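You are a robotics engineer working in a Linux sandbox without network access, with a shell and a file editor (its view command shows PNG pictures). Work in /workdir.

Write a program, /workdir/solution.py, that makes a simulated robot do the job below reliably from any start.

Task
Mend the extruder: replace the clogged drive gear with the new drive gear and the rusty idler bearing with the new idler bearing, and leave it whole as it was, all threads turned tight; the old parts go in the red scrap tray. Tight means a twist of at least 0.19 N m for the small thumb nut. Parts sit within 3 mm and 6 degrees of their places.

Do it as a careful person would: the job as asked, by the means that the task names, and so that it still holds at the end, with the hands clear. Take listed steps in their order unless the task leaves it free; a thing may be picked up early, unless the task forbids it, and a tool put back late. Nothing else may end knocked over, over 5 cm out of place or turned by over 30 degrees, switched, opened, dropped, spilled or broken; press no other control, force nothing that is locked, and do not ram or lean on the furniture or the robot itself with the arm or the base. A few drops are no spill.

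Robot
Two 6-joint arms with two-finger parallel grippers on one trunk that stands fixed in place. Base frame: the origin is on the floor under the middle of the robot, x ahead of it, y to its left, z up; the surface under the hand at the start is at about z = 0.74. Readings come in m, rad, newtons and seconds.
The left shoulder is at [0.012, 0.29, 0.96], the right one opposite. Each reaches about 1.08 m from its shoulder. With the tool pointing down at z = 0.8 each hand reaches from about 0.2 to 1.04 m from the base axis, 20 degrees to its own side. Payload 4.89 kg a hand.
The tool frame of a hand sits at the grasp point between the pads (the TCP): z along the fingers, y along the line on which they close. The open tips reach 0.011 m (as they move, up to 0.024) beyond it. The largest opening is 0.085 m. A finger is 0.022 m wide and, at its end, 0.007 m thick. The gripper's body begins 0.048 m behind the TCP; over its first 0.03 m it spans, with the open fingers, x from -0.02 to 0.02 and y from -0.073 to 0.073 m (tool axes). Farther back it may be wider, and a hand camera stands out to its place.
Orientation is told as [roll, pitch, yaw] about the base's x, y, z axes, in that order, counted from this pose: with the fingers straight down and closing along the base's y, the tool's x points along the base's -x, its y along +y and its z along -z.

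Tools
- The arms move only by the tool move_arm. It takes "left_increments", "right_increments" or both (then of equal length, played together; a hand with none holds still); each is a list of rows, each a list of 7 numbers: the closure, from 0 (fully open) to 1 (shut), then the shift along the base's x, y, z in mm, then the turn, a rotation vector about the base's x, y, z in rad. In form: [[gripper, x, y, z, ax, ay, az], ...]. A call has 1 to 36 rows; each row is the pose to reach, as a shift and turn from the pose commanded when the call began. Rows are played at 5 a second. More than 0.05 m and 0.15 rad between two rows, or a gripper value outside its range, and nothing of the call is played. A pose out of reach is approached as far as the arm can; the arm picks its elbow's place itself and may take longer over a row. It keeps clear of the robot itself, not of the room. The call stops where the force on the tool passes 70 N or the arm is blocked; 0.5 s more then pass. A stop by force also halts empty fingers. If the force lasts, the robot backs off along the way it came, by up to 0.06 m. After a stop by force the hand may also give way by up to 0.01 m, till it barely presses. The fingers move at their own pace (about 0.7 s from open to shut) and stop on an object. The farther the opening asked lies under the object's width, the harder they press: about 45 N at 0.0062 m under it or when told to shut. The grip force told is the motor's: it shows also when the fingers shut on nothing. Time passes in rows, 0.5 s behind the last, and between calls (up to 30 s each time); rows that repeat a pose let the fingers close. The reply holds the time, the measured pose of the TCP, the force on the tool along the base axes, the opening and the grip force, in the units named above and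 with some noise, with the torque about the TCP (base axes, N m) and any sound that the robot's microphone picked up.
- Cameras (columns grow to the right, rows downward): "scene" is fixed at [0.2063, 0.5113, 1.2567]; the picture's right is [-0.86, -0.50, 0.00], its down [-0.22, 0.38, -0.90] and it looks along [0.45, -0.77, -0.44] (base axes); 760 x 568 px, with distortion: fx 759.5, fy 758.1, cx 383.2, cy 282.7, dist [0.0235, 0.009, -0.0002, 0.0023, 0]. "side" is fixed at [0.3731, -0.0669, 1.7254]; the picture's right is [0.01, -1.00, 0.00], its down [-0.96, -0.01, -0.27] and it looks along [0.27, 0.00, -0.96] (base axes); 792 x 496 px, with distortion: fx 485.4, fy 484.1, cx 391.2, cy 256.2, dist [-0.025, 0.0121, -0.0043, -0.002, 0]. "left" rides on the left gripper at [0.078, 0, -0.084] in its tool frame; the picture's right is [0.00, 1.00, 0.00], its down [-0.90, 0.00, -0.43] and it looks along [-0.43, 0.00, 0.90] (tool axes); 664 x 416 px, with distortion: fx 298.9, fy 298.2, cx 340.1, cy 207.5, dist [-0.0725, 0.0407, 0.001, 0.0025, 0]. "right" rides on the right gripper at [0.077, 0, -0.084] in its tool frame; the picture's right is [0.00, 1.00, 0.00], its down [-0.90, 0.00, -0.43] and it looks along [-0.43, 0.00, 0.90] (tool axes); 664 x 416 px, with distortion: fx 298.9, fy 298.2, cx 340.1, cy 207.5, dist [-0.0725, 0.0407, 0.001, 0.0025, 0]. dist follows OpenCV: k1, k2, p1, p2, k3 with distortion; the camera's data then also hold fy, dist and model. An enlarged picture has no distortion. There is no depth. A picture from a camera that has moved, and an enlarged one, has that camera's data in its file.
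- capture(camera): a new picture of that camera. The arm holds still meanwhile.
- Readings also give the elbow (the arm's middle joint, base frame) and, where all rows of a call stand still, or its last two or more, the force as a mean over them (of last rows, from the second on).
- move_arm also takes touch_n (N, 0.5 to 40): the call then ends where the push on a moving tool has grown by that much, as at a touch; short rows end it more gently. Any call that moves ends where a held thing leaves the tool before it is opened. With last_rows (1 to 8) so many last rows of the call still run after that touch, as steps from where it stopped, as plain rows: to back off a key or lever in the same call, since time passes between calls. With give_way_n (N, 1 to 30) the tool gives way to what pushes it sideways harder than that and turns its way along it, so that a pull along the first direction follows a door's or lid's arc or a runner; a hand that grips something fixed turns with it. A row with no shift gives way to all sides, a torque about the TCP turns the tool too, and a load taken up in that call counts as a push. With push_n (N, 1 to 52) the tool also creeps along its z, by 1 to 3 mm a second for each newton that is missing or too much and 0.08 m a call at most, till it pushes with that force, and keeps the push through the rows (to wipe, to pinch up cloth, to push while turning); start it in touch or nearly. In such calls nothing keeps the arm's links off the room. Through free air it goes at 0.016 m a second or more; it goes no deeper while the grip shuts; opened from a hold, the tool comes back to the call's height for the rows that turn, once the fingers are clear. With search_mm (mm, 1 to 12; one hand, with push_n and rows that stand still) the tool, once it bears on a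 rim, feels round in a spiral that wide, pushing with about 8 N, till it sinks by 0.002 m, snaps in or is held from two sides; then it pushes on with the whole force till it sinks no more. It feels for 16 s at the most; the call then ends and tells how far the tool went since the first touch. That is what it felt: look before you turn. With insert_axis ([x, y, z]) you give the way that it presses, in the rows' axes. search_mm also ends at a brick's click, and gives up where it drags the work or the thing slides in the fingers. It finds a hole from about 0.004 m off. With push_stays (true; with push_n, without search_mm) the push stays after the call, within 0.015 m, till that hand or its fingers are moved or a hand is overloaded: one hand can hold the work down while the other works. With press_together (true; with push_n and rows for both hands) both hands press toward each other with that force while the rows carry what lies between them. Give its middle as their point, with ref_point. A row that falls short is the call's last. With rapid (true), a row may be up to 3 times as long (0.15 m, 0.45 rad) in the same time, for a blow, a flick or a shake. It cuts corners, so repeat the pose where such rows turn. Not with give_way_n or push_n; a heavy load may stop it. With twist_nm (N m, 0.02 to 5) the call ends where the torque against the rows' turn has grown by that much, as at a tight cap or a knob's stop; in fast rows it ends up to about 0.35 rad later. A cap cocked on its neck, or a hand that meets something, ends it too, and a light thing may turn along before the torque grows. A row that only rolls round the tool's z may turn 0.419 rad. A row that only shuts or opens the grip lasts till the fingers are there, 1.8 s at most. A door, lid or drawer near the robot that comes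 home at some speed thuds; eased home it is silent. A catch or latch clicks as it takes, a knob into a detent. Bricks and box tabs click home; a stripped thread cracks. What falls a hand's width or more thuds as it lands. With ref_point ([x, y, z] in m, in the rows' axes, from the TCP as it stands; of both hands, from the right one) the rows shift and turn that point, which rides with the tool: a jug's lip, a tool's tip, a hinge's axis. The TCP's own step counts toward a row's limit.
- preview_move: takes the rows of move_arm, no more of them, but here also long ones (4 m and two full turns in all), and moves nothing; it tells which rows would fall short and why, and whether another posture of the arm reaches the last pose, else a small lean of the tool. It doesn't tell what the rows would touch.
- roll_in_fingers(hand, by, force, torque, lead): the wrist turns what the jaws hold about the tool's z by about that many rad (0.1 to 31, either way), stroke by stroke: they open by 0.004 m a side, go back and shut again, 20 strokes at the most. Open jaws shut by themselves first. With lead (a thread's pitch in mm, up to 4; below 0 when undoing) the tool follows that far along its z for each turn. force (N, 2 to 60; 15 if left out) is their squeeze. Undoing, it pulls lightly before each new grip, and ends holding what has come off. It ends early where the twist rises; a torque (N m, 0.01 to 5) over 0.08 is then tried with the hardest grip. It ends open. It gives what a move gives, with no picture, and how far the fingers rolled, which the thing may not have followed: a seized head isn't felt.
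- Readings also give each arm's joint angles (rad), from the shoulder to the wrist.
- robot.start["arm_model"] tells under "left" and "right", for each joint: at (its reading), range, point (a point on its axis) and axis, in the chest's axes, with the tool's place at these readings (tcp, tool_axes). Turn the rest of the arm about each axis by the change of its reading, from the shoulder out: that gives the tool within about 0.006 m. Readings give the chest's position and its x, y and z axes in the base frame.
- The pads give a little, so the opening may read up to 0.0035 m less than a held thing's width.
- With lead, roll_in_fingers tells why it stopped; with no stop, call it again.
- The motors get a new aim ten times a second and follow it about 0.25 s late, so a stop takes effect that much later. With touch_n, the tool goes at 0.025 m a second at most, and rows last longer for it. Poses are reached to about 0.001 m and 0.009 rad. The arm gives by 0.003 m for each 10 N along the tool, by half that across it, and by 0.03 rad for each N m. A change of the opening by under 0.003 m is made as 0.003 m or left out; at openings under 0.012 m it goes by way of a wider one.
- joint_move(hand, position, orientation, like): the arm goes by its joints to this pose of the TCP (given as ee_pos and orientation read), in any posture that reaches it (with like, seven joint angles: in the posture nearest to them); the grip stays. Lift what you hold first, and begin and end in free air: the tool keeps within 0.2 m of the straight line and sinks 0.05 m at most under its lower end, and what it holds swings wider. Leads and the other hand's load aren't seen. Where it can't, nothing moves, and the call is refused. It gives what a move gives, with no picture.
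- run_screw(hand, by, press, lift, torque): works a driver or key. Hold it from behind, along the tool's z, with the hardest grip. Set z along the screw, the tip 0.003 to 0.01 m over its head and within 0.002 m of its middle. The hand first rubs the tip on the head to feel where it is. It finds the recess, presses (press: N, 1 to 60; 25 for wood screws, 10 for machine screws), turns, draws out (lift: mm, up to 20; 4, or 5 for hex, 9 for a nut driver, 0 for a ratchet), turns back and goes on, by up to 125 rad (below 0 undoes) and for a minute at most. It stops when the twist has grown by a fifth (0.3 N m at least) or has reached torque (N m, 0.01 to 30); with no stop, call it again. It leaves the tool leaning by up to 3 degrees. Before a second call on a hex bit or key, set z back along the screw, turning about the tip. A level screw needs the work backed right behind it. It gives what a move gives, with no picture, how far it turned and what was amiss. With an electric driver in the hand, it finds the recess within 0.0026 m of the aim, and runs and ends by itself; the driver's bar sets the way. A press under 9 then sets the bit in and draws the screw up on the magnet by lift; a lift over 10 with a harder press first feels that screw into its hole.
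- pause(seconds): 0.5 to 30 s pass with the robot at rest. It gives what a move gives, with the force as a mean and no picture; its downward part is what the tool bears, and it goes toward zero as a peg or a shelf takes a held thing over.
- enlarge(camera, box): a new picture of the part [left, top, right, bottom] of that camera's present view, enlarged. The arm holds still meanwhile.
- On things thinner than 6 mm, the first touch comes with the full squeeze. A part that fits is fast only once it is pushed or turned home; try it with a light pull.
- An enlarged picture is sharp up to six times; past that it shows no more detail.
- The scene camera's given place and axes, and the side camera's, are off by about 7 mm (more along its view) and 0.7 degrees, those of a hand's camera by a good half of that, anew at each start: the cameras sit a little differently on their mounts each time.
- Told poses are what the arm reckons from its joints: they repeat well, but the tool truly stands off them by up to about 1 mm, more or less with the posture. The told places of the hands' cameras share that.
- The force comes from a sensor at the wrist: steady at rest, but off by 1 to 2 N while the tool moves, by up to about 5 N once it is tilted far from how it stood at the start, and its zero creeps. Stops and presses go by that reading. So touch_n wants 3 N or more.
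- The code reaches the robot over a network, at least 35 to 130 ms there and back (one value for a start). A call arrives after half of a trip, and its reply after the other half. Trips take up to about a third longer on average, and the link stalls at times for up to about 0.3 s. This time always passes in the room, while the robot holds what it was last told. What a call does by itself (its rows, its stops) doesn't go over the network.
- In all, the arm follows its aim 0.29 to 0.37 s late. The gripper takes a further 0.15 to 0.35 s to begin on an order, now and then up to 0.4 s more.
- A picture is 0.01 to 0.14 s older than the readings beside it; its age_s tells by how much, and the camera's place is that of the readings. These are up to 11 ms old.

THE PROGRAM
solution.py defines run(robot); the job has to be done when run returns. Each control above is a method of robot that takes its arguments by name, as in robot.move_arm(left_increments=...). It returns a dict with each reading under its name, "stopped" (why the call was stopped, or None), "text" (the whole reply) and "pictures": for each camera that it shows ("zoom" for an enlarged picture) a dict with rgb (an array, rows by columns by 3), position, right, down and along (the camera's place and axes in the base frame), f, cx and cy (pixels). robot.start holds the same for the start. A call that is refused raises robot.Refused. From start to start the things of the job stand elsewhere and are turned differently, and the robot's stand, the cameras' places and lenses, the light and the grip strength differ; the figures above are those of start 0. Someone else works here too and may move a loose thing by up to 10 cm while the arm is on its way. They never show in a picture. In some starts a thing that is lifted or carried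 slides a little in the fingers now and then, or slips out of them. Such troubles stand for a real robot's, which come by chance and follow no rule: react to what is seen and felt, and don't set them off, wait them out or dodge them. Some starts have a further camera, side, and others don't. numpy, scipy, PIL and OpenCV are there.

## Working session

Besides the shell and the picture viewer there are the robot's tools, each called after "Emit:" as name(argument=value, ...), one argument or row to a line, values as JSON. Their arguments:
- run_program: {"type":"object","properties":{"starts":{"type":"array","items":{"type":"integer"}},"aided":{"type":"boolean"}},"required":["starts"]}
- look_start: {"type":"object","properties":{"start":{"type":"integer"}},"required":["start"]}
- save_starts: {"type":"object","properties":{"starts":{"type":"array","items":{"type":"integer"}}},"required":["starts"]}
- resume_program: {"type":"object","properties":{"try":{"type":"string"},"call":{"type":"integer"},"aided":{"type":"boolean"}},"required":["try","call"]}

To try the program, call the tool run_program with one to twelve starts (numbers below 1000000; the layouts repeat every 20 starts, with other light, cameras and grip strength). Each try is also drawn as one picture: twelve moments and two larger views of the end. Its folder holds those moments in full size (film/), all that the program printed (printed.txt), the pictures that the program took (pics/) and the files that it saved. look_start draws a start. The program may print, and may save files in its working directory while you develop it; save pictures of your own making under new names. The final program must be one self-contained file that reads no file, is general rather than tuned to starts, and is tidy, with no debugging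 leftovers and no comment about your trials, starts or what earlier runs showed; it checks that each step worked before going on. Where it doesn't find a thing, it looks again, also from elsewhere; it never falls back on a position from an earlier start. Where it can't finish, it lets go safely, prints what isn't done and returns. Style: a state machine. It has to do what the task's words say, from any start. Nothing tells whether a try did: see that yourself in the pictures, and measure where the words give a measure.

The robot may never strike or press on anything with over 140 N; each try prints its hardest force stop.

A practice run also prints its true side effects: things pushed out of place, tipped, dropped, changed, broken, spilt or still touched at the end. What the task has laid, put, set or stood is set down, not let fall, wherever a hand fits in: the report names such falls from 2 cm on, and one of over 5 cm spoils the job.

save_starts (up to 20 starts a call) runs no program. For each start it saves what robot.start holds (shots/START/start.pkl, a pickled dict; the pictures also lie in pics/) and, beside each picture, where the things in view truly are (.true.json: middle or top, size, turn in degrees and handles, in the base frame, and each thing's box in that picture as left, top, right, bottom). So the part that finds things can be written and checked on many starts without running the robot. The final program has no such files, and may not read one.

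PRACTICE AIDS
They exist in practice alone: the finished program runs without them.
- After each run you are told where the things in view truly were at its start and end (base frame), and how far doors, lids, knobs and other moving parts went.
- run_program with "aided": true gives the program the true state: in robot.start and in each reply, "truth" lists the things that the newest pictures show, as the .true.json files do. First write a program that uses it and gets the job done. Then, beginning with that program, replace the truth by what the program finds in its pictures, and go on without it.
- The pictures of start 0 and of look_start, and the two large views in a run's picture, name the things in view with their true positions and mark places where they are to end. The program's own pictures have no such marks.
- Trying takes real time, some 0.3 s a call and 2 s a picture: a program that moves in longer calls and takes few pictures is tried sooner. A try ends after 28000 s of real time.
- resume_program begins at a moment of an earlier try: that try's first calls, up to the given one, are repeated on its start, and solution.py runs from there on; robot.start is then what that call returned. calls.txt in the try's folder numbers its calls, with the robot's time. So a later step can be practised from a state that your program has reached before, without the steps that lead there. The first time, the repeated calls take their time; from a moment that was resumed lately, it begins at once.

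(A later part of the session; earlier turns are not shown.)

Emit:
run_program(
  starts=[303,304,305,306,307,308],
  aided=true,
)

```text
start 303: the program ran to its end; ended at 828 s after 394 calls; force stops 0; side effects: ex gear old was dropped, not set down; ex idler old was dropped, not set down; picture: runs/030_start303/film.png
truly, at the start (base frame, m): extruder body middle [0.581, 0.014, 0.787], turned -98.0 degrees; new drive gear middle [0.695, 0.042, 0.747], turned -169.0 degrees; new idler bearing middle [0.622, 0.291, 0.749], turned 53.0 degrees; extruder cover middle [0.581, 0.014, 0.807], turned -98.0 degrees; small thumb nut middle [0.587, 0.051, 0.826], turned -98.0 degrees; small thumb nut middle [0.576, -0.022, 0.826], turned -98.0 degrees; clogged drive gear middle [0.583, 0.025, 0.801], turned -98.0 degrees; rusty idler bearing middle [0.58, 0.003, 0.801], turned -98.0 degrees; red scrap tray top [0.655, -0.28, 0.744], turned -88.0 degrees; scrap tray middle [0.655, -0.28, 0.752], turned -88.0 degrees; extruder spares tray middle [0.644, 0.225, 0.744], turned -96.0 degrees
truly, at the end (base frame, m): extruder body middle [0.58, 0.01, 0.787], turned -99.0 degrees; new drive gear middle [0.582, 0.021, 0.801], turned -63.0 degrees; new idler bearing middle [0.578, -0.001, 0.801], turned 74.0 degrees; extruder cover middle [0.58, 0.01, 0.807], turned -99.0 degrees; small thumb nut middle [0.586, 0.047, 0.826], turned 117.0 degrees; small thumb nut middle [0.574, -0.026, 0.826], turned 113.0 degrees; clogged drive gear middle [0.683, -0.289, 0.753], turned -92.0 degrees; rusty idler bearing middle [0.668, -0.238, 0.749], turned -167.0 degrees; red scrap tray top [0.655, -0.28, 0.744], turned -88.0 degrees; scrap tray middle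 [0.655, -0.28, 0.752], turned -88.0 degrees; extruder spares tray middle [0.644, 0.225, 0.744], turned -96.0 degrees
[152] 327.1 trouble at 'scrap the clogged gear': the clogged gear slipped out of the right hand
[199] 430.7 trouble at 'scrap the rusty bearing': the rusty bearing slipped out of the right hand
real 1139 cpu 52 pics 82

start 304: the program ran to its end; ended at 990 s after 450 calls; force stops 0; side effects: none; picture: runs/030_start304/film.png
truly, at the start (base frame, m): extruder body middle [0.484, -0.065, 0.787], turned -100.0 degrees; new drive gear middle [0.641, 0.071, 0.747], turned 13.0 degrees; new idler bearing middle [0.558, 0.048, 0.745], turned 156.0 degrees; extruder cover middle [0.484, -0.065, 0.807], turned -100.0 degrees; small thumb nut middle [0.49, -0.029, 0.826], turned -100.0 degrees; small thumb nut middle [0.477, -0.101, 0.826], turned -100.0 degrees; clogged drive gear middle [0.486, -0.054, 0.801], turned -100.0 degrees; rusty idler bearing middle [0.482, -0.076, 0.801], turned -100.0 degrees; red scrap tray top [0.619, -0.268, 0.744], turned -97.0 degrees; extruder spares tray middle [0.65, 0.227, 0.744], turned -77.0 degrees; scrap tray middle [0.619, -0.268, 0.752], turned -97.0 degrees; leaflet middle [0.869, -0.066, 0.873], turned -91.0 degrees
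truly, at the end (base frame, m): extruder body middle [0.483, -0.067, 0.787], turned -101.0 degrees; new drive gear middle [0.485, -0.057, 0.801], turned 91.0 degrees; new idler bearing middle [0.481, -0.078, 0.801], turned -126.0 degrees; extruder cover middle [0.483, -0.068, 0.807], turned -101.0 degrees; small thumb nut middle [0.491, -0.031, 0.826], turned -149.0 degrees; small thumb nut middle [0.476, -0.104, 0.826], turned 106.0 degrees; clogged drive gear middle [0.616, -0.29, 0.751], turned 180.0 degrees; rusty idler bearing middle [0.648, -0.25, 0.749], turned 179.0 degrees; red scrap tray top [0.619, -0.268, 0.744], turned -97.0 degrees; scrap tray middle [0.619, -0.268, 0.752], turned -97.0 degrees; extruder spares tray middle [0.65, 0.227, 0.744], turned -77.0 degrees
[120] 296.7 trouble at 'take the cover off': the cover slipped out of the right hand
[217] 503.8 trouble at 'scrap the rusty bearing': the rusty bearing slipped out of the right hand
[274] 620.0 trouble at 'fit the cover': the cover slipped out of the left hand
[365] 824.9 trouble at 'tighten the second thumb nut': the second thumb nut slipped out of the right hand
real 1312 cpu 55 pics 86

start 305: the program ran to its end; ended at 1222 s after 572 calls; force stops 0; side effects: none; picture: runs/030_start305/film.png
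truly, at the start (base frame, m): extruder body middle [0.565, 0.036, 0.787], turned -107.0 degrees; new drive gear middle [0.672, 0.113, 0.747], turned 179.0 degrees; new idler bearing middle [0.66, 0.199, 0.749], turned 179.0 degrees; extruder cover middle [0.565, 0.036, 0.807], turned -107.0 degrees; small thumb nut middle [0.576, 0.071, 0.826], turned -107.0 degrees; small thumb nut middle [0.554, 0.0, 0.826], turned -107.0 degrees; clogged drive gear middle [0.568, 0.046, 0.801], turned -107.0 degrees; rusty idler bearing middle [0.562, 0.025, 0.801], turned -107.0 degrees; red scrap tray top [0.607, -0.213, 0.744], turned -83.0 degrees; scrap tray middle [0.607, -0.213, 0.752], turned -83.0 degrees; extruder spares tray middle [0.641, 0.248, 0.744], turned -91.0 degrees; leaflet middle [0.882, 0.022, 0.873], turned -94.0 degrees
truly, at the end (base frame, m): extruder body middle [0.54, 0.044, 0.787], turned -116.0 degrees; new drive gear middle [0.545, 0.054, 0.801], turned -169.0 degrees; new idler bearing middle [0.536, 0.034, 0.801], turned -116.0 degrees; extruder cover middle [0.54, 0.044, 0.807], turned -115.0 degrees; small thumb nut middle [0.556, 0.077, 0.826], turned -171.0 degrees; small thumb nut middle [0.524, 0.011, 0.826], turned 98.0 degrees; clogged drive gear middle [0.61, -0.235, 0.751], turned -45.0 degrees; rusty idler bearing middle [0.605, -0.191, 0.749], turned 180.0 degrees; red scrap tray top [0.608, -0.213, 0.744], turned -83.0 degrees; extruder spares tray middle [0.641, 0.248, 0.744], turned -91.0 degrees; scrap tray middle [0.608, -0.213, 0.752], turned -83.0 degrees
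[137] 307.2 trouble at 'scrap the clogged gear': the clogged gear slipped out of the right hand
[215] 467.0 trouble at 'fit the new gear': the new gear slipped out of the left hand
[350] 748.3 trouble at 'tighten the second thumb nut': the second thumb nut slipped out of the right hand
[387] 827.2 trouble at 'tighten the second thumb nut': the second thumb nut takes no thread, so it has to be turned over
[423] 907.9 trouble at 'tighten the second thumb nut': the second thumb nut slipped out of the right hand
[468] 1008.9 trouble at 'tighten the second thumb nut': the extruder is not where it was
[470] 1013.2 trouble at 'tighten the second thumb nut': the second thumb nut slipped out of the right hand
[520] 1116.3 trouble at 'tighten the second thumb nut': the second thumb nut takes no thread, so it has to be turned over
[529] 1133.1 trouble at 'tighten the second thumb nut': the second thumb nut slipped out of the left hand
[571] 1218.7 trouble at 'tighten the second thumb nut': the second thumb nut takes no thread, so it has to be turned over
[572] 1221.9 NOT DONE: tighten the second thumb nut
[572] 1221.9 NOT DONE: check that the first thumb nut is still tight
[572] 1221.9 NOT DONE: check that the old parts are in the scrap tray
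real 1505 cpu 115 pics 137

start 306: the program ran to its end; ended at 824 s after 350 calls; force stops 0; side effects: none; picture: runs/030_start306/film.png
truly, at the start (base frame, m): extruder body middle [0.474, 0.077, 0.787], turned -70.0 degrees; new drive gear middle [0.623, 0.112, 0.747], turned -5.0 degrees; new idler bearing middle [0.595, 0.393, 0.749], turned -38.0 degrees; extruder cover middle [0.474, 0.077, 0.807], turned -70.0 degrees; small thumb nut middle [0.461, 0.111, 0.826], turned -70.0 degrees; small thumb nut middle [0.487, 0.042, 0.826], turned -70.0 degrees; clogged drive gear middle [0.47, 0.087, 0.801], turned -70.0 degrees; rusty idler bearing middle [0.478, 0.066, 0.801], turned -70.0 degrees; red scrap tray top [0.569, -0.101, 0.744], turned -63.0 degrees; extruder spares tray middle [0.568, 0.344, 0.744], turned -89.0 degrees; scrap tray middle [0.569, -0.101, 0.752], turned -63.0 degrees; leaflet middle [0.793, 0.064, 0.873], turned -85.0 degrees
truly, at the end (base frame, m): extruder body middle [0.475, 0.078, 0.787], turned -69.0 degrees; new drive gear middle [0.471, 0.088, 0.801], turned -77.0 degrees; new idler bearing middle [0.479, 0.067, 0.801], turned -106.0 degrees; extruder cover middle [0.429, 0.043, 0.756], turned 148.0 degrees; small thumb nut middle [0.41, -0.139, 0.746], turned -116.0 degrees; small thumb nut middle [0.417, -0.053, 0.753], turned 148.0 degrees; clogged drive gear middle [0.579, -0.121, 0.751], turned 0.0 degrees; rusty idler bearing middle [0.572, -0.09, 0.749], turned -1.0 degrees; red scrap tray top [0.569, -0.101, 0.744], turned -63.0 degrees; extruder spares tray middle [0.568, 0.344, 0.744], turned -89.0 degrees
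[75] 162.9 trouble at 'take the first thumb nut off': the first thumb nut slipped out of the right hand
[210] 475.3 trouble at 'scrap the rusty bearing': the rusty bearing slipped out of the right hand
[266] 590.1 trouble at 'fit the cover': the cover slipped out of the right hand
[308] 717.6 trouble at 'fit the cover': the cover slipped out of the right hand
[320] 756.2 trouble at 'fit the cover': the left arm fell short of its aim
[324] 761.9 trouble at 'fit the cover': the left arm fell short of its aim
[328] 769.4 trouble at 'fit the cover': the left arm fell short of its aim
[332] 775.7 trouble at 'fit the cover': the left arm fell short of its aim
[340] 801.2 trouble at 'fit the cover': the fingers met something on their way to the cover
[346] 815.8 trouble at 'fit the cover': the left hand met something on its way
[350] 824.3 NOT DONE: fit the cover
[350] 824.3 NOT DONE: tighten the first thumb nut
[350] 824.3 NOT DONE: tighten the second thumb nut
[350] 824.3 NOT DONE: check that the first thumb nut is still tight
[350] 824.3 NOT DONE: check that the old parts are in the scrap tray
real 1046 cpu 135 pics 77

start 307: the program ran to its end; ended at 524 s after 220 calls; force stops 0; side effects: ex gear old was dropped, not set down; picture: runs/030_start307/film.png
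truly, at the start (base frame, m): extruder body middle [0.628, -0.01, 0.787], turned -51.0 degrees; new drive gear middle [0.658, 0.135, 0.747], turned -49.0 degrees; new idler bearing middle [0.48, 0.215, 0.745], turned 1.0 degrees; extruder cover middle [0.628, -0.01, 0.807], turned -51.0 degrees; small thumb nut middle [0.604, 0.019, 0.826], turned -51.0 degrees; small thumb nut middle [0.651, -0.039, 0.826], turned -51.0 degrees; clogged drive gear middle [0.621, -0.001, 0.801], turned -51.0 degrees; rusty idler bearing middle [0.635, -0.018, 0.801], turned -51.0 degrees; red scrap tray top [0.677, -0.211, 0.744], turned -90.0 degrees; scrap tray middle [0.677, -0.211, 0.752], turned -90.0 degrees; extruder spares tray middle [0.658, 0.298, 0.744], turned -92.0 degrees
truly, at the end (base frame, m): extruder body middle [0.629, -0.009, 0.787], turned -49.0 degrees; new drive gear middle [0.658, 0.135, 0.747], turned -49.0 degrees; new idler bearing middle [0.48, 0.215, 0.745], turned 1.0 degrees; extruder cover middle [0.454, 0.056, 0.753], turned -50.0 degrees; small thumb nut middle [0.516, -0.154, 0.746], turned -96.0 degrees; small thumb nut middle [0.502, -0.064, 0.746], turned -137.0 degrees; clogged drive gear middle [0.622, 0.0, 0.801], turned -48.0 degrees; rusty idler bearing middle [0.636, -0.017, 0.801], turned -49.0 degrees; red scrap tray top [0.677, -0.211, 0.744], turned -90.0 degrees; extruder spares tray middle [0.658, 0.298, 0.744], turned -92.0 degrees
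[142] 327.9 trouble at 'scrap the clogged gear': the clogged gear slipped out of the right hand
[169] 397.3 trouble at 'scrap the clogged gear': the fingers met something on their way to the clogged gear
[177] 418.0 trouble at 'scrap the clogged gear': the fingers met something on their way to the clogged gear
[185] 435.0 trouble at 'scrap the clogged gear': the fingers met something on their way to the clogged gear
[193] 453.7 trouble at 'scrap the clogged gear': the fingers met something on their way to the clogged gear
[201] 470.6 trouble at 'scrap the clogged gear': the fingers met something on their way to the clogged gear
[209] 494.9 trouble at 'scrap the clogged gear': the fingers met something on their way to the clogged gear
[216] 515.8 trouble at 'scrap the clogged gear': the left hand met something on its way
[220] 524.4 NOT DONE: scrap the clogged gear
[220] 524.4 NOT DONE: scrap the rusty bearing
[220] 524.4 NOT DONE: fit the new gear
[220] 524.4 NOT DONE: fit the new bearing
[220] 524.4 NOT DONE: fit the cover
[220] 524.4 NOT DONE: tighten the first thumb nut
[220] 524.4 NOT DONE: tighten the second thumb nut
[220] 524.4 NOT DONE: check that the first thumb nut is still tight
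[220] 524.4 NOT DONE: check that the old parts are in the scrap tray
real 709 cpu 96 pics 60

start 308: the program ran to its end; ended at 1051 s after 478 calls; force stops 0; side effects: ex idler old was dropped, not set down; picture: runs/030_start308/film.png
truly, at the start (base frame, m): extruder body middle [0.562, 0.012, 0.787], turned -120.0 degrees; new drive gear middle [0.723, 0.006, 0.747], turned 169.0 degrees; new idler bearing middle [0.622, -0.1, 0.745], turned -160.0 degrees; extruder cover middle [0.562, 0.012, 0.807], turned -120.0 degrees; small thumb nut middle [0.581, 0.045, 0.826], turned -120.0 degrees; small thumb nut middle [0.544, -0.02, 0.826], turned -120.0 degrees; clogged drive gear middle [0.568, 0.022, 0.801], turned -120.0 degrees; rusty idler bearing middle [0.557, 0.003, 0.801], turned -120.0 degrees; red scrap tray top [0.652, -0.274, 0.744], turned -89.0 degrees; scrap tray middle [0.652, -0.274, 0.752], turned -89.0 degrees; extruder spares tray middle [0.677, 0.266, 0.744], turned -109.0 degrees
truly, at the end (base frame, m): extruder body middle [0.56, 0.013, 0.787], turned -121.0 degrees; new drive gear middle [0.566, 0.022, 0.801], turned -131.0 degrees; new idler bearing middle [0.555, 0.003, 0.801], turned -101.0 degrees; extruder cover middle [0.56, 0.013, 0.807], turned -121.0 degrees; small thumb nut middle [0.579, 0.044, 0.826], turned -52.0 degrees; small thumb nut middle [0.541, -0.019, 0.826], turned 138.0 degrees; clogged drive gear middle [0.652, -0.296, 0.751], turned 178.0 degrees; rusty idler bearing middle [0.663, -0.265, 0.749], turned 179.0 degrees; red scrap tray top [0.652, -0.274, 0.744], turned -89.0 degrees; scrap tray middle [0.652, -0.274, 0.752], turned -89.0 degrees; extruder spares tray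 middle [0.677, 0.266, 0.744], turned -109.0 degrees
[81] 175.4 trouble at 'take the first thumb nut off': the first thumb nut slipped out of the right hand
[127] 297.2 trouble at 'take the first thumb nut off': the right hand met something on its way
[162] 397.0 trouble at 'take the second thumb nut off': the second thumb nut slipped out of the right hand
[253] 576.0 trouble at 'scrap the rusty bearing': the rusty bearing slipped out of the right hand
[311] 695.3 trouble at 'fit the cover': the cover slipped out of the right hand
[341] 759.2 trouble at 'tighten the first thumb nut': the first thumb nut is not where it was
real 1446 cpu 159 pics 126
```

```bash
cd /workdir; python3 dev/lg.py 030_start307 138 195 170 "set_fingers<withdraw|move<withdraw|rest"; python3 dev/v2.py 3 660 030_start307:29,30,35,36,37,38
```

```text
[138] 320.1 r draw_off<scrap_part 3  p [618.3,3.8,824.2] o [-0.867] F [-0.3,-1.1,-0.5] Tz 0.0 w 18.0 46.7  
[139] 321.4 r draw_off<scrap_part 3  p [618.2,3.8,826.1] o [-0.867] F [-0.4,-0.8,-0.9] Tz 0.02 w 18.0 46.5  
[140] 323.8 r feel<draw_off<scrap_part 8 {'touch_n': 6.0} p [618.5,3.8,844.1] o [-0.867] F [-0.2,-1.2,-0.5] Tz 0.01 w 18.0 46.4  
## [140] DROP clogged gear [635.0,-39.0,895.0]
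[141] 326.6 r move<travel<go 8  p [650.7,-82.0,895.0] o [-0.52] F [0.0,-0.8,-0.6] Tz 0.0 w 26.9 0.0  
[142] 327.9 r move<travel<go 1  p [650.9,-82.1,895.0] o [-0.522] F [0.0,-0.8,-0.4] Tz 0.0 w 0.0 38.0  
## [142] 327.9 trouble at 'scrap the clogged gear': the clogged gear slipped out of the right hand
[143] 329.7 r set_fingers<let_go<withdraw 1  p [650.9,-82.1,895.0] o [-0.522] F [0.0,-0.8,-0.4] Tz 0.01 w 26.0 0.0  
[144] 332.2 r move<travel<go 9  p [570.3,-40.3,1159.9] o [-0.004,-0.049,-0.003] F [-1.1,-1.1,0.4] Tz 0.03 w 85.2 0.0  
[145] pic #29 full
[146] pic #30 fallen_fits<fits<fits GEAR q 0.37 [574.27,205.69,761.0] rpy [-83.2,-69.8,-98.5]
[147] pic #31 fallen_fits<fits<fits GEAR q 0.29 [596.06,369.99,767.97] rpy [-118.9,-69.6,115.6]
[148] pic #32 fallen_fits<fits<fits GEAR q 0.35 [630.49,-155.18,752.4] rpy [-55.8,-62.2,-120.2]
[149] pic #33 fallen_fits<fits<fits GEAR q 0.2 [860.18,-528.15,769.5] rpy [-10.9,-30.5,-36.5]
[150] 347.0 r move<travel<go 5  p [600.0,-39.8,1160.0] o [-0.002,0.296,-0.002] F [-0.2,-1.1,0.3] Tz -0.03 w 85.2 0.0  
[151] pic #34 full
[152] pic #35 fallen_fits<fits<fits GEAR q 0.5 [584.22,196.05,760.55] rpy [-26.5,-61.7,-62.0]
[153] pic #36 fallen_fits<fits<fits GEAR q 0.53 [592.95,366.05,764.43] rpy [-20.2,-46.3,-64.6]
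[154] pic #37 fallen_fits<fits<fits GEAR q 0.43 [640.83,-152.72,764.16] rpy [-107.2,-65.3,106.0]
[155] pic #38 fallen_fits<fits<fits GEAR q 0.2 [726.27,373.18,751.92] rpy [-16.9,-46.4,-64.3]
[156] 363.2 r move<travel<go 7  p [602.7,-22.0,950.4] o [0.433] F [-0.2,-1.1,-0.2] Tz 0.02 w 85.2 0.1  
[157] pic #39 full
[158] pic #40 fallen_fits<fits<fits GEAR q 0.42 [574.74,204.68,757.76] rpy [-84.6,-71.9,-96.3]
[159] pic #41 fallen_fits<fits<fits GEAR q 0.32 [597.21,366.67,758.36] rpy [-151.1,-82.6,148.8]
[160] pic #42 fallen_fits<fits<fits GEAR q 0.1 [652.24,204.77,745.92] rpy [-5.9,-21.3,64.1]
[161] pic #43 fallen_fits<fits<fits GEAR q 0.26 [590.88,200.86,748.42] rpy [-22.1,-44.3,-61.4]
[162] pic #44 fallen_fits<fits<fits GEAR q 0.44 [574.22,201.39,761.57] rpy [-84.4,-72.4,-96.8]
[163] pic #45 fallen_fits<fits<fits GEAR q 0.27 [597.5,368.7,757.27] rpy [-155.2,-82.2,152.9]
[164] pic #46 best_above_ground<fits<fits GEAR q 0.76 [623.05,-1.13,794.77] rpy [0.0,0.0,-0.2]
[165] 389.7 r move<travel<go 9  p [622.8,-1.1,894.2] o [-0.525] F [-0.1,-0.8,0.2] Tz 0.04 w 38.1 0.0  
[166] pic #47 best_above_ground<fits<fits GEAR q 0.78 [623.11,-0.79,794.74] rpy [0.0,0.0,-1.2]
[167] 393.9 r move<pick<recover 11  p [623.0,-1.2,854.6] o [-0.524] F [-0.8,-1.6,0.5] Tz 0.02 w 29.9 0.0  
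[168] pic #48 best_above_ground<fits<fits GEAR q 0.78 [623.0,-1.16,794.6] rpy [0.0,0.0,-2.6]
[169] 397.3 r feel<close_on<pick 11  p [622.7,-1.2,828.4] e [-0.3,-0.0,4.3] o [-0.524] F [0.0,-0.6,0.6] Tz 0.05 w 29.9 0.1 STOP11 touch
## [169] 397.3 trouble at 'scrap the clogged gear': the fingers met something on their way to the clogged gear
[171] 401.8 r feel<withdraw<free_hands 12 {'touch_n': 7.0} p [622.7,-1.1,873.6] o [-0.524] F [-0.6,-0.7,-0.2] Tz 0.0 w 38.1 0.1  
[173] 409.6 r move<travel<go 23  p [622.9,-1.0,894.6] o [2.095] F [-0.5,-0.9,-0.0] Tz 0.02 w 38.1 0.0  
[174] pic #49 best_above_ground<fits<fits GEAR q 0.72 [623.04,-0.65,794.31] rpy [0.0,0.0,-2.5]
[175] 413.7 r move<pick<recover 11  p [623.0,-0.7,854.4] o [2.095] F [-0.4,-0.2,0.3] Tz 0.02 w 29.9 0.1  
[176] pic #50 fallen_fits<fits<fits GEAR q 0.7 [620.7,2.57,793.7] rpy [-9.5,-14.8,157.5]
[177] 418.0 r feel<close_on<pick 11  p [622.9,-0.5,828.7] e [-0.1,0.2,4.8] o [2.093] F [-0.6,-0.5,0.9] Tz 0.03 w 29.9 0.1 STOP11 touch
## [177] 418.0 trouble at 'scrap the clogged gear': the fingers met something on their way to the clogged gear
[179] 422.2 r feel<withdraw<free_hands 12 {'touch_n': 7.0} p [623.2,-0.7,873.5] o [2.093] F [-0.2,-0.3,-0.6] Tz 0.0 w 38.1 0.0  
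[181] 428.6 r move<travel<go 16  p [623.6,-0.8,894.6] o [0.525] F [-0.4,-1.4,0.5] Tz 0.0 w 38.1 0.1  
[182] pic #51 best_above_ground<fits<fits GEAR q 0.8 [623.5,-0.87,794.64] rpy [0.0,0.0,-0.9]
[183] 433.1 r move<pick<recover 10  p [623.7,-0.9,858.3] o [0.527] F [-0.2,-1.0,0.0] Tz 0.03 w 29.9 0.0  
[184] pic #52 best_above_ground<fits<fits GEAR q 0.84 [623.4,-1.02,794.51] rpy [0.0,0.0,-0.2]
[185] 435.0 r feel<close_on<pick 10  p [624.0,-0.8,852.8] e [0.6,0.2,24.3] o [0.527] F [-0.9,-1.1,0.7] Tz 0.03 w 29.9 0.2 STOP4 touch
## [185] 435.0 trouble at 'scrap the clogged gear': the fingers met something on their way to the clogged gear
[187] 439.3 r feel<withdraw<free_hands 12 {'touch_n': 7.0} p [623.9,-0.8,898.2] o [0.527] F [-0.3,-1.0,-0.6] Tz 0.0 w 38.1 0.0  
[189] 445.6 r move<travel<go 14  p [623.5,-1.0,894.5] o [-1.049] F [-0.8,-0.8,0.1] Tz 0.01 w 38.1 0.3  
[190] pic #53 best_above_ground<fits<fits GEAR q 0.7 [623.0,-0.84,794.86] rpy [0.0,0.0,-1.0]
[191] 450.4 r move<pick<recover 11  p [622.6,-0.7,854.8] o [-1.049] F [-0.7,-1.1,0.4] Tz 0.02 w 29.9 0.1  
[192] pic #54 best_above_ground<fits<fits GEAR q 0.67 [622.97,-1.05,794.45] rpy [0.0,0.0,-1.2]
[193] 453.7 r feel<close_on<pick 11  p [622.8,-0.9,828.6] e [-0.2,0.1,4.6] o [-1.049] F [-0.7,-0.6,0.9] Tz 0.03 w 29.9 0.4 STOP11 touch
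## [193] 453.7 trouble at 'scrap the clogged gear': the fingers met something on their way to the clogged gear
[195] 458.2 r feel<withdraw<free_hands 12 {'touch_n': 7.0} p [622.8,-1.1,873.6] o [-1.049] F [0.0,-1.3,-0.3] Tz 0.0 w 38.1 0.2  
```

```bash
cd /workdir && python3 dev/lg.py 030_start306 264 350 210 "set_fingers<withdraw|move<withdraw|q 0.[012]"; 
```

```text
[264] 585.9 r set_fingers<close_on<pick 1  p [439.8,-258.9,779.7] o [-1.213] F [-0.2,0.3,0.8] Tz 0.02 w 32.0 47.4  
## [264] DROP cover [428.0,-139.0,845.0]
[265] 588.6 r move<travel<go 10  p [423.4,-91.2,857.6] o [-1.213] F [-0.6,-0.1,-0.1] Tz 0.01 w 40.8 0.1  
[266] 590.1 r move<travel<go 1  p [423.4,-91.4,857.7] o [-1.204] F [-0.5,-0.1,0.3] Tz 0.01 w 0.0 29.3  
## [266] 590.1 trouble at 'fit the cover': the cover slipped out of the right hand
[267] 591.6 r set_fingers<let_go<withdraw 1  p [423.4,-91.4,857.7] o [-1.204] F [-0.5,-0.1,0.3] Tz 0.02 w 40.0 0.1  
[269] 596.0 r feel<withdraw<free_hands 12 {'touch_n': 7.0} p [423.2,-91.4,903.2] o [-1.204] F [-0.4,0.3,-0.1] Tz 0.0 w 48.1 0.0  
[271] 599.9 r move<travel<go 11  p [570.1,-39.8,1160.4] o [-0.002,-0.049,-0.005] F [-0.5,0.2,0.8] Tz 0.01 w 84.8 0.0  
[272] pic #53 full
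[273] pic #54 fallen_fits<fits<surest COVER q 0.66 [491.07,-169.29,715.51] rpy [0.1,1.3,102.7]
[275] pic #56 fallen_fits<fits<surest COVER q 0.31 [500.63,-116.77,919.53] rpy [-134.7,-77.2,55.8]
[276] 617.2 r move<travel<go 5  p [600.6,-39.5,1159.6] o [-0.005,0.299,-0.005] F [-1.3,0.1,0.3] Tz 0.0 w 84.8 0.1  
[277] pic #57 full
[278] pic #58 best_above_ground<fits<surest COVER q 0.59 [490.56,-168.64,717.06] rpy [0.0,0.0,102.5]
[281] 638.5 r move<travel<go 9  p [451.9,59.0,950.2] o [0.672] F [-0.5,0.5,0.2] Tz 0.01 w 84.8 0.1  
[282] pic #61 full
[283] pic #62 best_above_ground<fits<surest COVER q 0.65 [490.72,-167.57,719.96] rpy [0.0,0.0,102.5]
[284] pic #63 best_above_ground<fits<surest COVER q 0.63 [490.7,-167.57,720.03] rpy [0.0,0.0,102.6]
[285] 659.0 r move<travel<go 17  p [497.3,-195.9,895.3] o [-1.349] F [-0.5,0.2,0.3] Tz 0.0 w 52.0 0.1  
[286] pic #64 best_above_ground<fits<surest COVER q 0.82 [491.4,-168.08,765.67] rpy [180.0,0.0,102.6]
[287] 665.6 r move<pick<fetch 23  p [497.9,-195.5,794.6] o [-1.356] F [-0.6,0.1,0.6] Tz 0.03 w 43.9 0.1  
[288] pic #65 best_above_ground<fits<surest COVER q 0.75 [491.04,-167.83,765.92] rpy [180.0,0.0,102.6]
[289] 669.2 r feel<close_on<pick 10  p [497.4,-195.2,763.5] o [-1.356] F [0.1,0.0,0.3] Tz 0.02 w 43.9 0.1  
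[290] 670.5 r set_fingers<close_on<pick 1  p [497.2,-195.1,763.6] o [-1.35] F [-0.3,-0.1,0.7] Tz 0.01 w 32.0 48.0  
[291] 674.8 r move<travel<go 18  p [470.4,-0.2,910.2] o [0.786,-0.002,-0.003] F [-0.5,0.2,-0.2] Tz -0.02 w 32.0 47.9  
[292] pic #66 measure_grip<hand_over<fetch COVER q 0.74 [-27.66,-0.03,2.15] rpy [-180.0,0.4,-179.9]
[293] 678.0 l move<travel<hand_over 11  p [426.5,91.5,971.1] o [-0.787,-0.007,-0.007] F [0.5,-0.4,0.1] Tz 0.01 w 21.3 0.1  
[294] 682.3 l move<hand_over<fetch 18  p [427.5,34.8,914.6] o [-0.787,-0.007,-0.007] F [-0.0,1.2,-0.6] Tz 0.06 w 21.3 0.0  
[295] 683.8 l set_fingers<hand_over<fetch 1  p [427.5,34.7,914.7] o [-0.787,-0.009,-0.007] F [-0.3,0.5,0.0] Tz 0.09 w 5.7 47.0  
[296] 685.1 r set_fingers<hand_over<fetch 1  p [470.1,0.2,909.9] o [0.786,-0.002,-0.003] F [-0.6,0.0,-0.1] Tz -0.06 w 48.1 0.0  
[297] 686.3 r move<hand_over<fetch 2  p [469.9,-56.6,966.1] o [0.787,-0.002,-0.005] F [0.0,0.3,0.0] Tz -0.02 w 48.4 0.0  
[298] 689.0 r move<travel<rest 10  p [479.0,-459.4,1069.9] e [-1.0,0.6,-0.1] o [0.0] F [-0.5,0.3,0.3] Tz 0.0 w 48.4 0.1  
[299] 695.2 l move<travel<go 27  p [469.8,0.1,910.1] o [0.782,-0.007,3.138] F [-0.0,0.7,-0.3] Tz -0.01 w 5.7 46.9  
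[300] pic #67 measure_grip<hand_over<fetch COVER q 0.56 [14.74,-23.85,-27.55] rpy [91.6,3.8,179.5]
[301] 698.8 r move<travel<hand_over 11  p [425.7,-88.0,957.1] o [0.817,0.047,-0.054] F [-0.1,0.8,0.4] Tz -0.02 w 48.4 0.1  
[302] 703.1 r move<hand_over<fetch 18  p [426.0,-29.5,902.3] o [0.817,0.049,-0.053] F [-0.1,-0.1,0.1] Tz -0.02 w 48.1 0.1  
[303] 705.0 r set_fingers<hand_over<fetch 1  p [426.1,-30.0,902.2] o [0.817,0.047,-0.051] F [-1.5,-1.3,0.1] Tz 0.24 w 32.8 46.8  
[304] 706.4 l set_fingers<hand_over<fetch 1  p [470.0,0.2,910.0] o [0.784,-0.005,3.142] F [1.2,1.1,-0.5] Tz -0.01 w 20.8 0.0  
[305] 707.6 l move<hand_over<fetch 2  p [470.0,56.4,966.6] o [0.785,-0.005,-3.14] F [-0.5,0.9,-0.9] Tz 0.1 w 20.8 0.0  
[306] 713.2 l move<travel<rest 24  p [480.1,460.0,1069.4] o [-0.002] F [0.3,-0.4,-0.8] Tz 0.04 w 20.8 0.0  
## [306] DROP cover [412.0,44.0,895.0]
[307] 716.1 r move<travel<go 11  p [410.0,52.2,895.0] o [-1.202] F [-0.2,-0.2,0.1] Tz 0.01 w 40.0 0.0  heard: thud
[308] 717.6 r move<travel<go 1  p [410.1,52.2,894.9] o [-1.202] F [-0.2,-0.2,0.1] Tz 0.01 w 0.0 37.8  
## [308] 717.6 trouble at 'fit the cover': the cover slipped out of the right hand
[309] 719.1 r set_fingers<let_go<withdraw 1  p [410.1,52.2,895.0] o [-1.202] F [-0.2,-0.1,0.1] Tz 0.01 w 40.0 0.0  
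[310] 722.1 r move<travel<go 11  p [570.1,-39.9,1159.5] o [0.005,-0.043,-0.002] F [-0.6,0.1,0.5] Tz 0.0 w 85.3 0.0  
[311] pic #68 full
[312] 725.1 r move<travel<go 5  p [599.8,-40.0,1159.9] o [0.003,0.298,0.0] F [-1.3,-0.0,-0.1] Tz -0.02 w 85.3 0.0  
[313] pic #69 full
[314] pic #70 fallen_fits<fits<surest COVER q 0.61 [435.37,53.67,746.71] rpy [-61.6,5.5,148.0]
[316] 740.6 r move<travel<go 9  p [451.7,59.4,949.6] o [0.668] F [-0.2,0.2,0.0] Tz 0.01 w 85.3 0.0  
[317] pic #72 full
[318] pic #73 fallen_fits<fits<surest COVER q 0.75 [436.48,53.68,748.9] rpy [-61.7,6.2,148.0]
[319] 753.7 r move<travel<rest 12  p [480.0,-459.8,1069.9] o [0.0] F [-0.5,0.6,0.4] Tz 0.01 w 85.3 0.0  
[320] 756.2 l move<travel<go 13  p [374.3,159.9,906.5] e [6.6,20.4,51.1] o [-0.567,-0.593,-0.223] F [-0.4,0.3,0.6] Tz 0.07 w 20.8 0.1  
## [320] 756.2 trouble at 'fit the cover': the left arm fell short of its aim
[322] 758.6 l feel<withdraw<free_hands 12 {'touch_n': 7.0} p [374.4,160.1,906.4] e [15.4,-28.1,-31.6] o [-0.569,-0.593,-0.221] F [0.0,0.3,0.7] Tz 0.01 w 28.9 0.0  
[324] 761.9 l move<travel<go 8  p [450.2,80.3,848.9] e [15.5,-28.3,-31.9] o [-0.494,-0.11,-0.558] F [-0.3,0.4,-1.1] Tz 0.11 w 24.7 0.1  
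## [324] 761.9 trouble at 'fit the cover': the left arm fell short of its aim
[326] 766.3 l feel<withdraw<free_hands 12 {'touch_n': 7.0} p [457.9,100.5,888.0] o [-0.494,-0.11,-0.558] F [-0.3,1.0,-1.1] Tz 0.07 w 32.8 0.1  
[328] 769.4 l move<travel<go 11  p [372.0,137.6,894.5] e [4.3,-1.9,39.1] o [-0.604,-0.595,-0.243] F [-0.5,0.2,0.3] Tz 0.08 w 24.7 0.1  
## [328] 769.4 trouble at 'fit the cover': the left arm fell short of its aim
[330] 772.2 l feel<withdraw<free_hands 12 {'touch_n': 7.0} p [369.5,143.1,900.2] e [11.5,-24.3,-25.0] o [-0.604,-0.593,-0.243] F [-0.3,-0.3,0.4] Tz 0.08 w 32.8 0.1  
[332] 775.7 l move<travel<go 9  p [472.1,65.5,856.4] e [11.0,-24.7,-24.8] o [-0.494,-0.105,-0.557] F [0.0,0.1,-0.4] Tz 0.05 w 24.7 0.1  
## [332] 775.7 trouble at 'fit the cover': the left arm fell short of its aim
[334] 780.1 l feel<withdraw<free_hands 12 {'touch_n': 7.0} p [480.3,86.5,896.3] o [-0.494,-0.106,-0.557] F [0.0,0.5,-0.8] Tz 0.04 w 32.8 0.0  
[336] 783.0 l move<travel<go 6  p [435.1,109.3,881.3] o [-0.496,-0.11,-0.557] F [-0.1,0.3,-1.1] Tz 0.09 w 24.7 0.0  
[337] pic #74 fallen_fits<fits<surest COVER q 0.68 [436.31,51.7,748.34] rpy [-64.2,10.2,150.2]
[338] 793.7 l move<pick<recover 20  p [415.2,68.8,807.0] o [-0.454,-0.183,-0.525] F [0.2,0.7,-0.2] Tz 0.05 w 16.9 0.0  
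[339] pic #75 fits<surest<make_out COVER q 0.74 [438.3,50.64,746.87] rpy [-63.5,10.3,150.0]
[340] 801.2 l feel<close_on<pick 11  p [415.2,59.5,789.6] e [0.2,5.1,10.6] o [-0.452,-0.183,-0.524] F [0.1,0.2,-0.2] Tz 0.06 w 16.9 0.0 STOP9 touch
## [340] 801.2 trouble at 'fit the cover': the fingers met something on their way to the cover
[342] 805.5 l feel<withdraw<free_hands 12 {'touch_n': 7.0} p [419.2,80.4,829.9] o [-0.461,-0.182,-0.521] F [-0.4,0.4,-0.5] Tz 0.08 w 24.7 0.1  
[344] 808.8 l move<travel<go 8  p [451.7,90.1,881.4] o [-0.468,-0.178,-0.518] F [0.1,0.7,-1.0] Tz 0.07 w 24.7 0.0  
[345] pic #76 fits<surest<make_out COVER q 0.69 [436.02,51.73,748.24] rpy [-60.7,10.5,150.0]
[346] 815.8 l move<pick<recover 18  p [446.1,67.1,835.4] e [2.3,10.7,23.2] o [-0.501,-0.178,-0.522] F [0.3,0.0,-0.2] Tz 0.0 w 16.9 0.2 STOP13 touch
## [346] 815.8 trouble at 'fit the cover': the left hand met something on its way
[348] 820.2 l feel<withdraw<free_hands 12 {'touch_n': 7.0} p [451.6,89.8,874.2] o [-0.501,-0.18,-0.522] F [0.4,0.6,-0.7] Tz 0.01 w 24.7 0.0  
[350] 824.3 l move<travel<rest 12  p [480.5,460.9,1070.2] o [-0.003] F [0.3,-0.2,-0.6] Tz 0.04 w 24.7 0.2  
## [350] 824.3 NOT DONE: fit the cover
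## [350] 824.3 NOT DONE: tighten the first thumb nut
## [350] 824.3 NOT DONE: tighten the second thumb nut
## [350] 824.3 NOT DONE: check that the first thumb nut is still tight
## [350] 824.3 NOT DONE: check that the old parts are in the scrap tray
```

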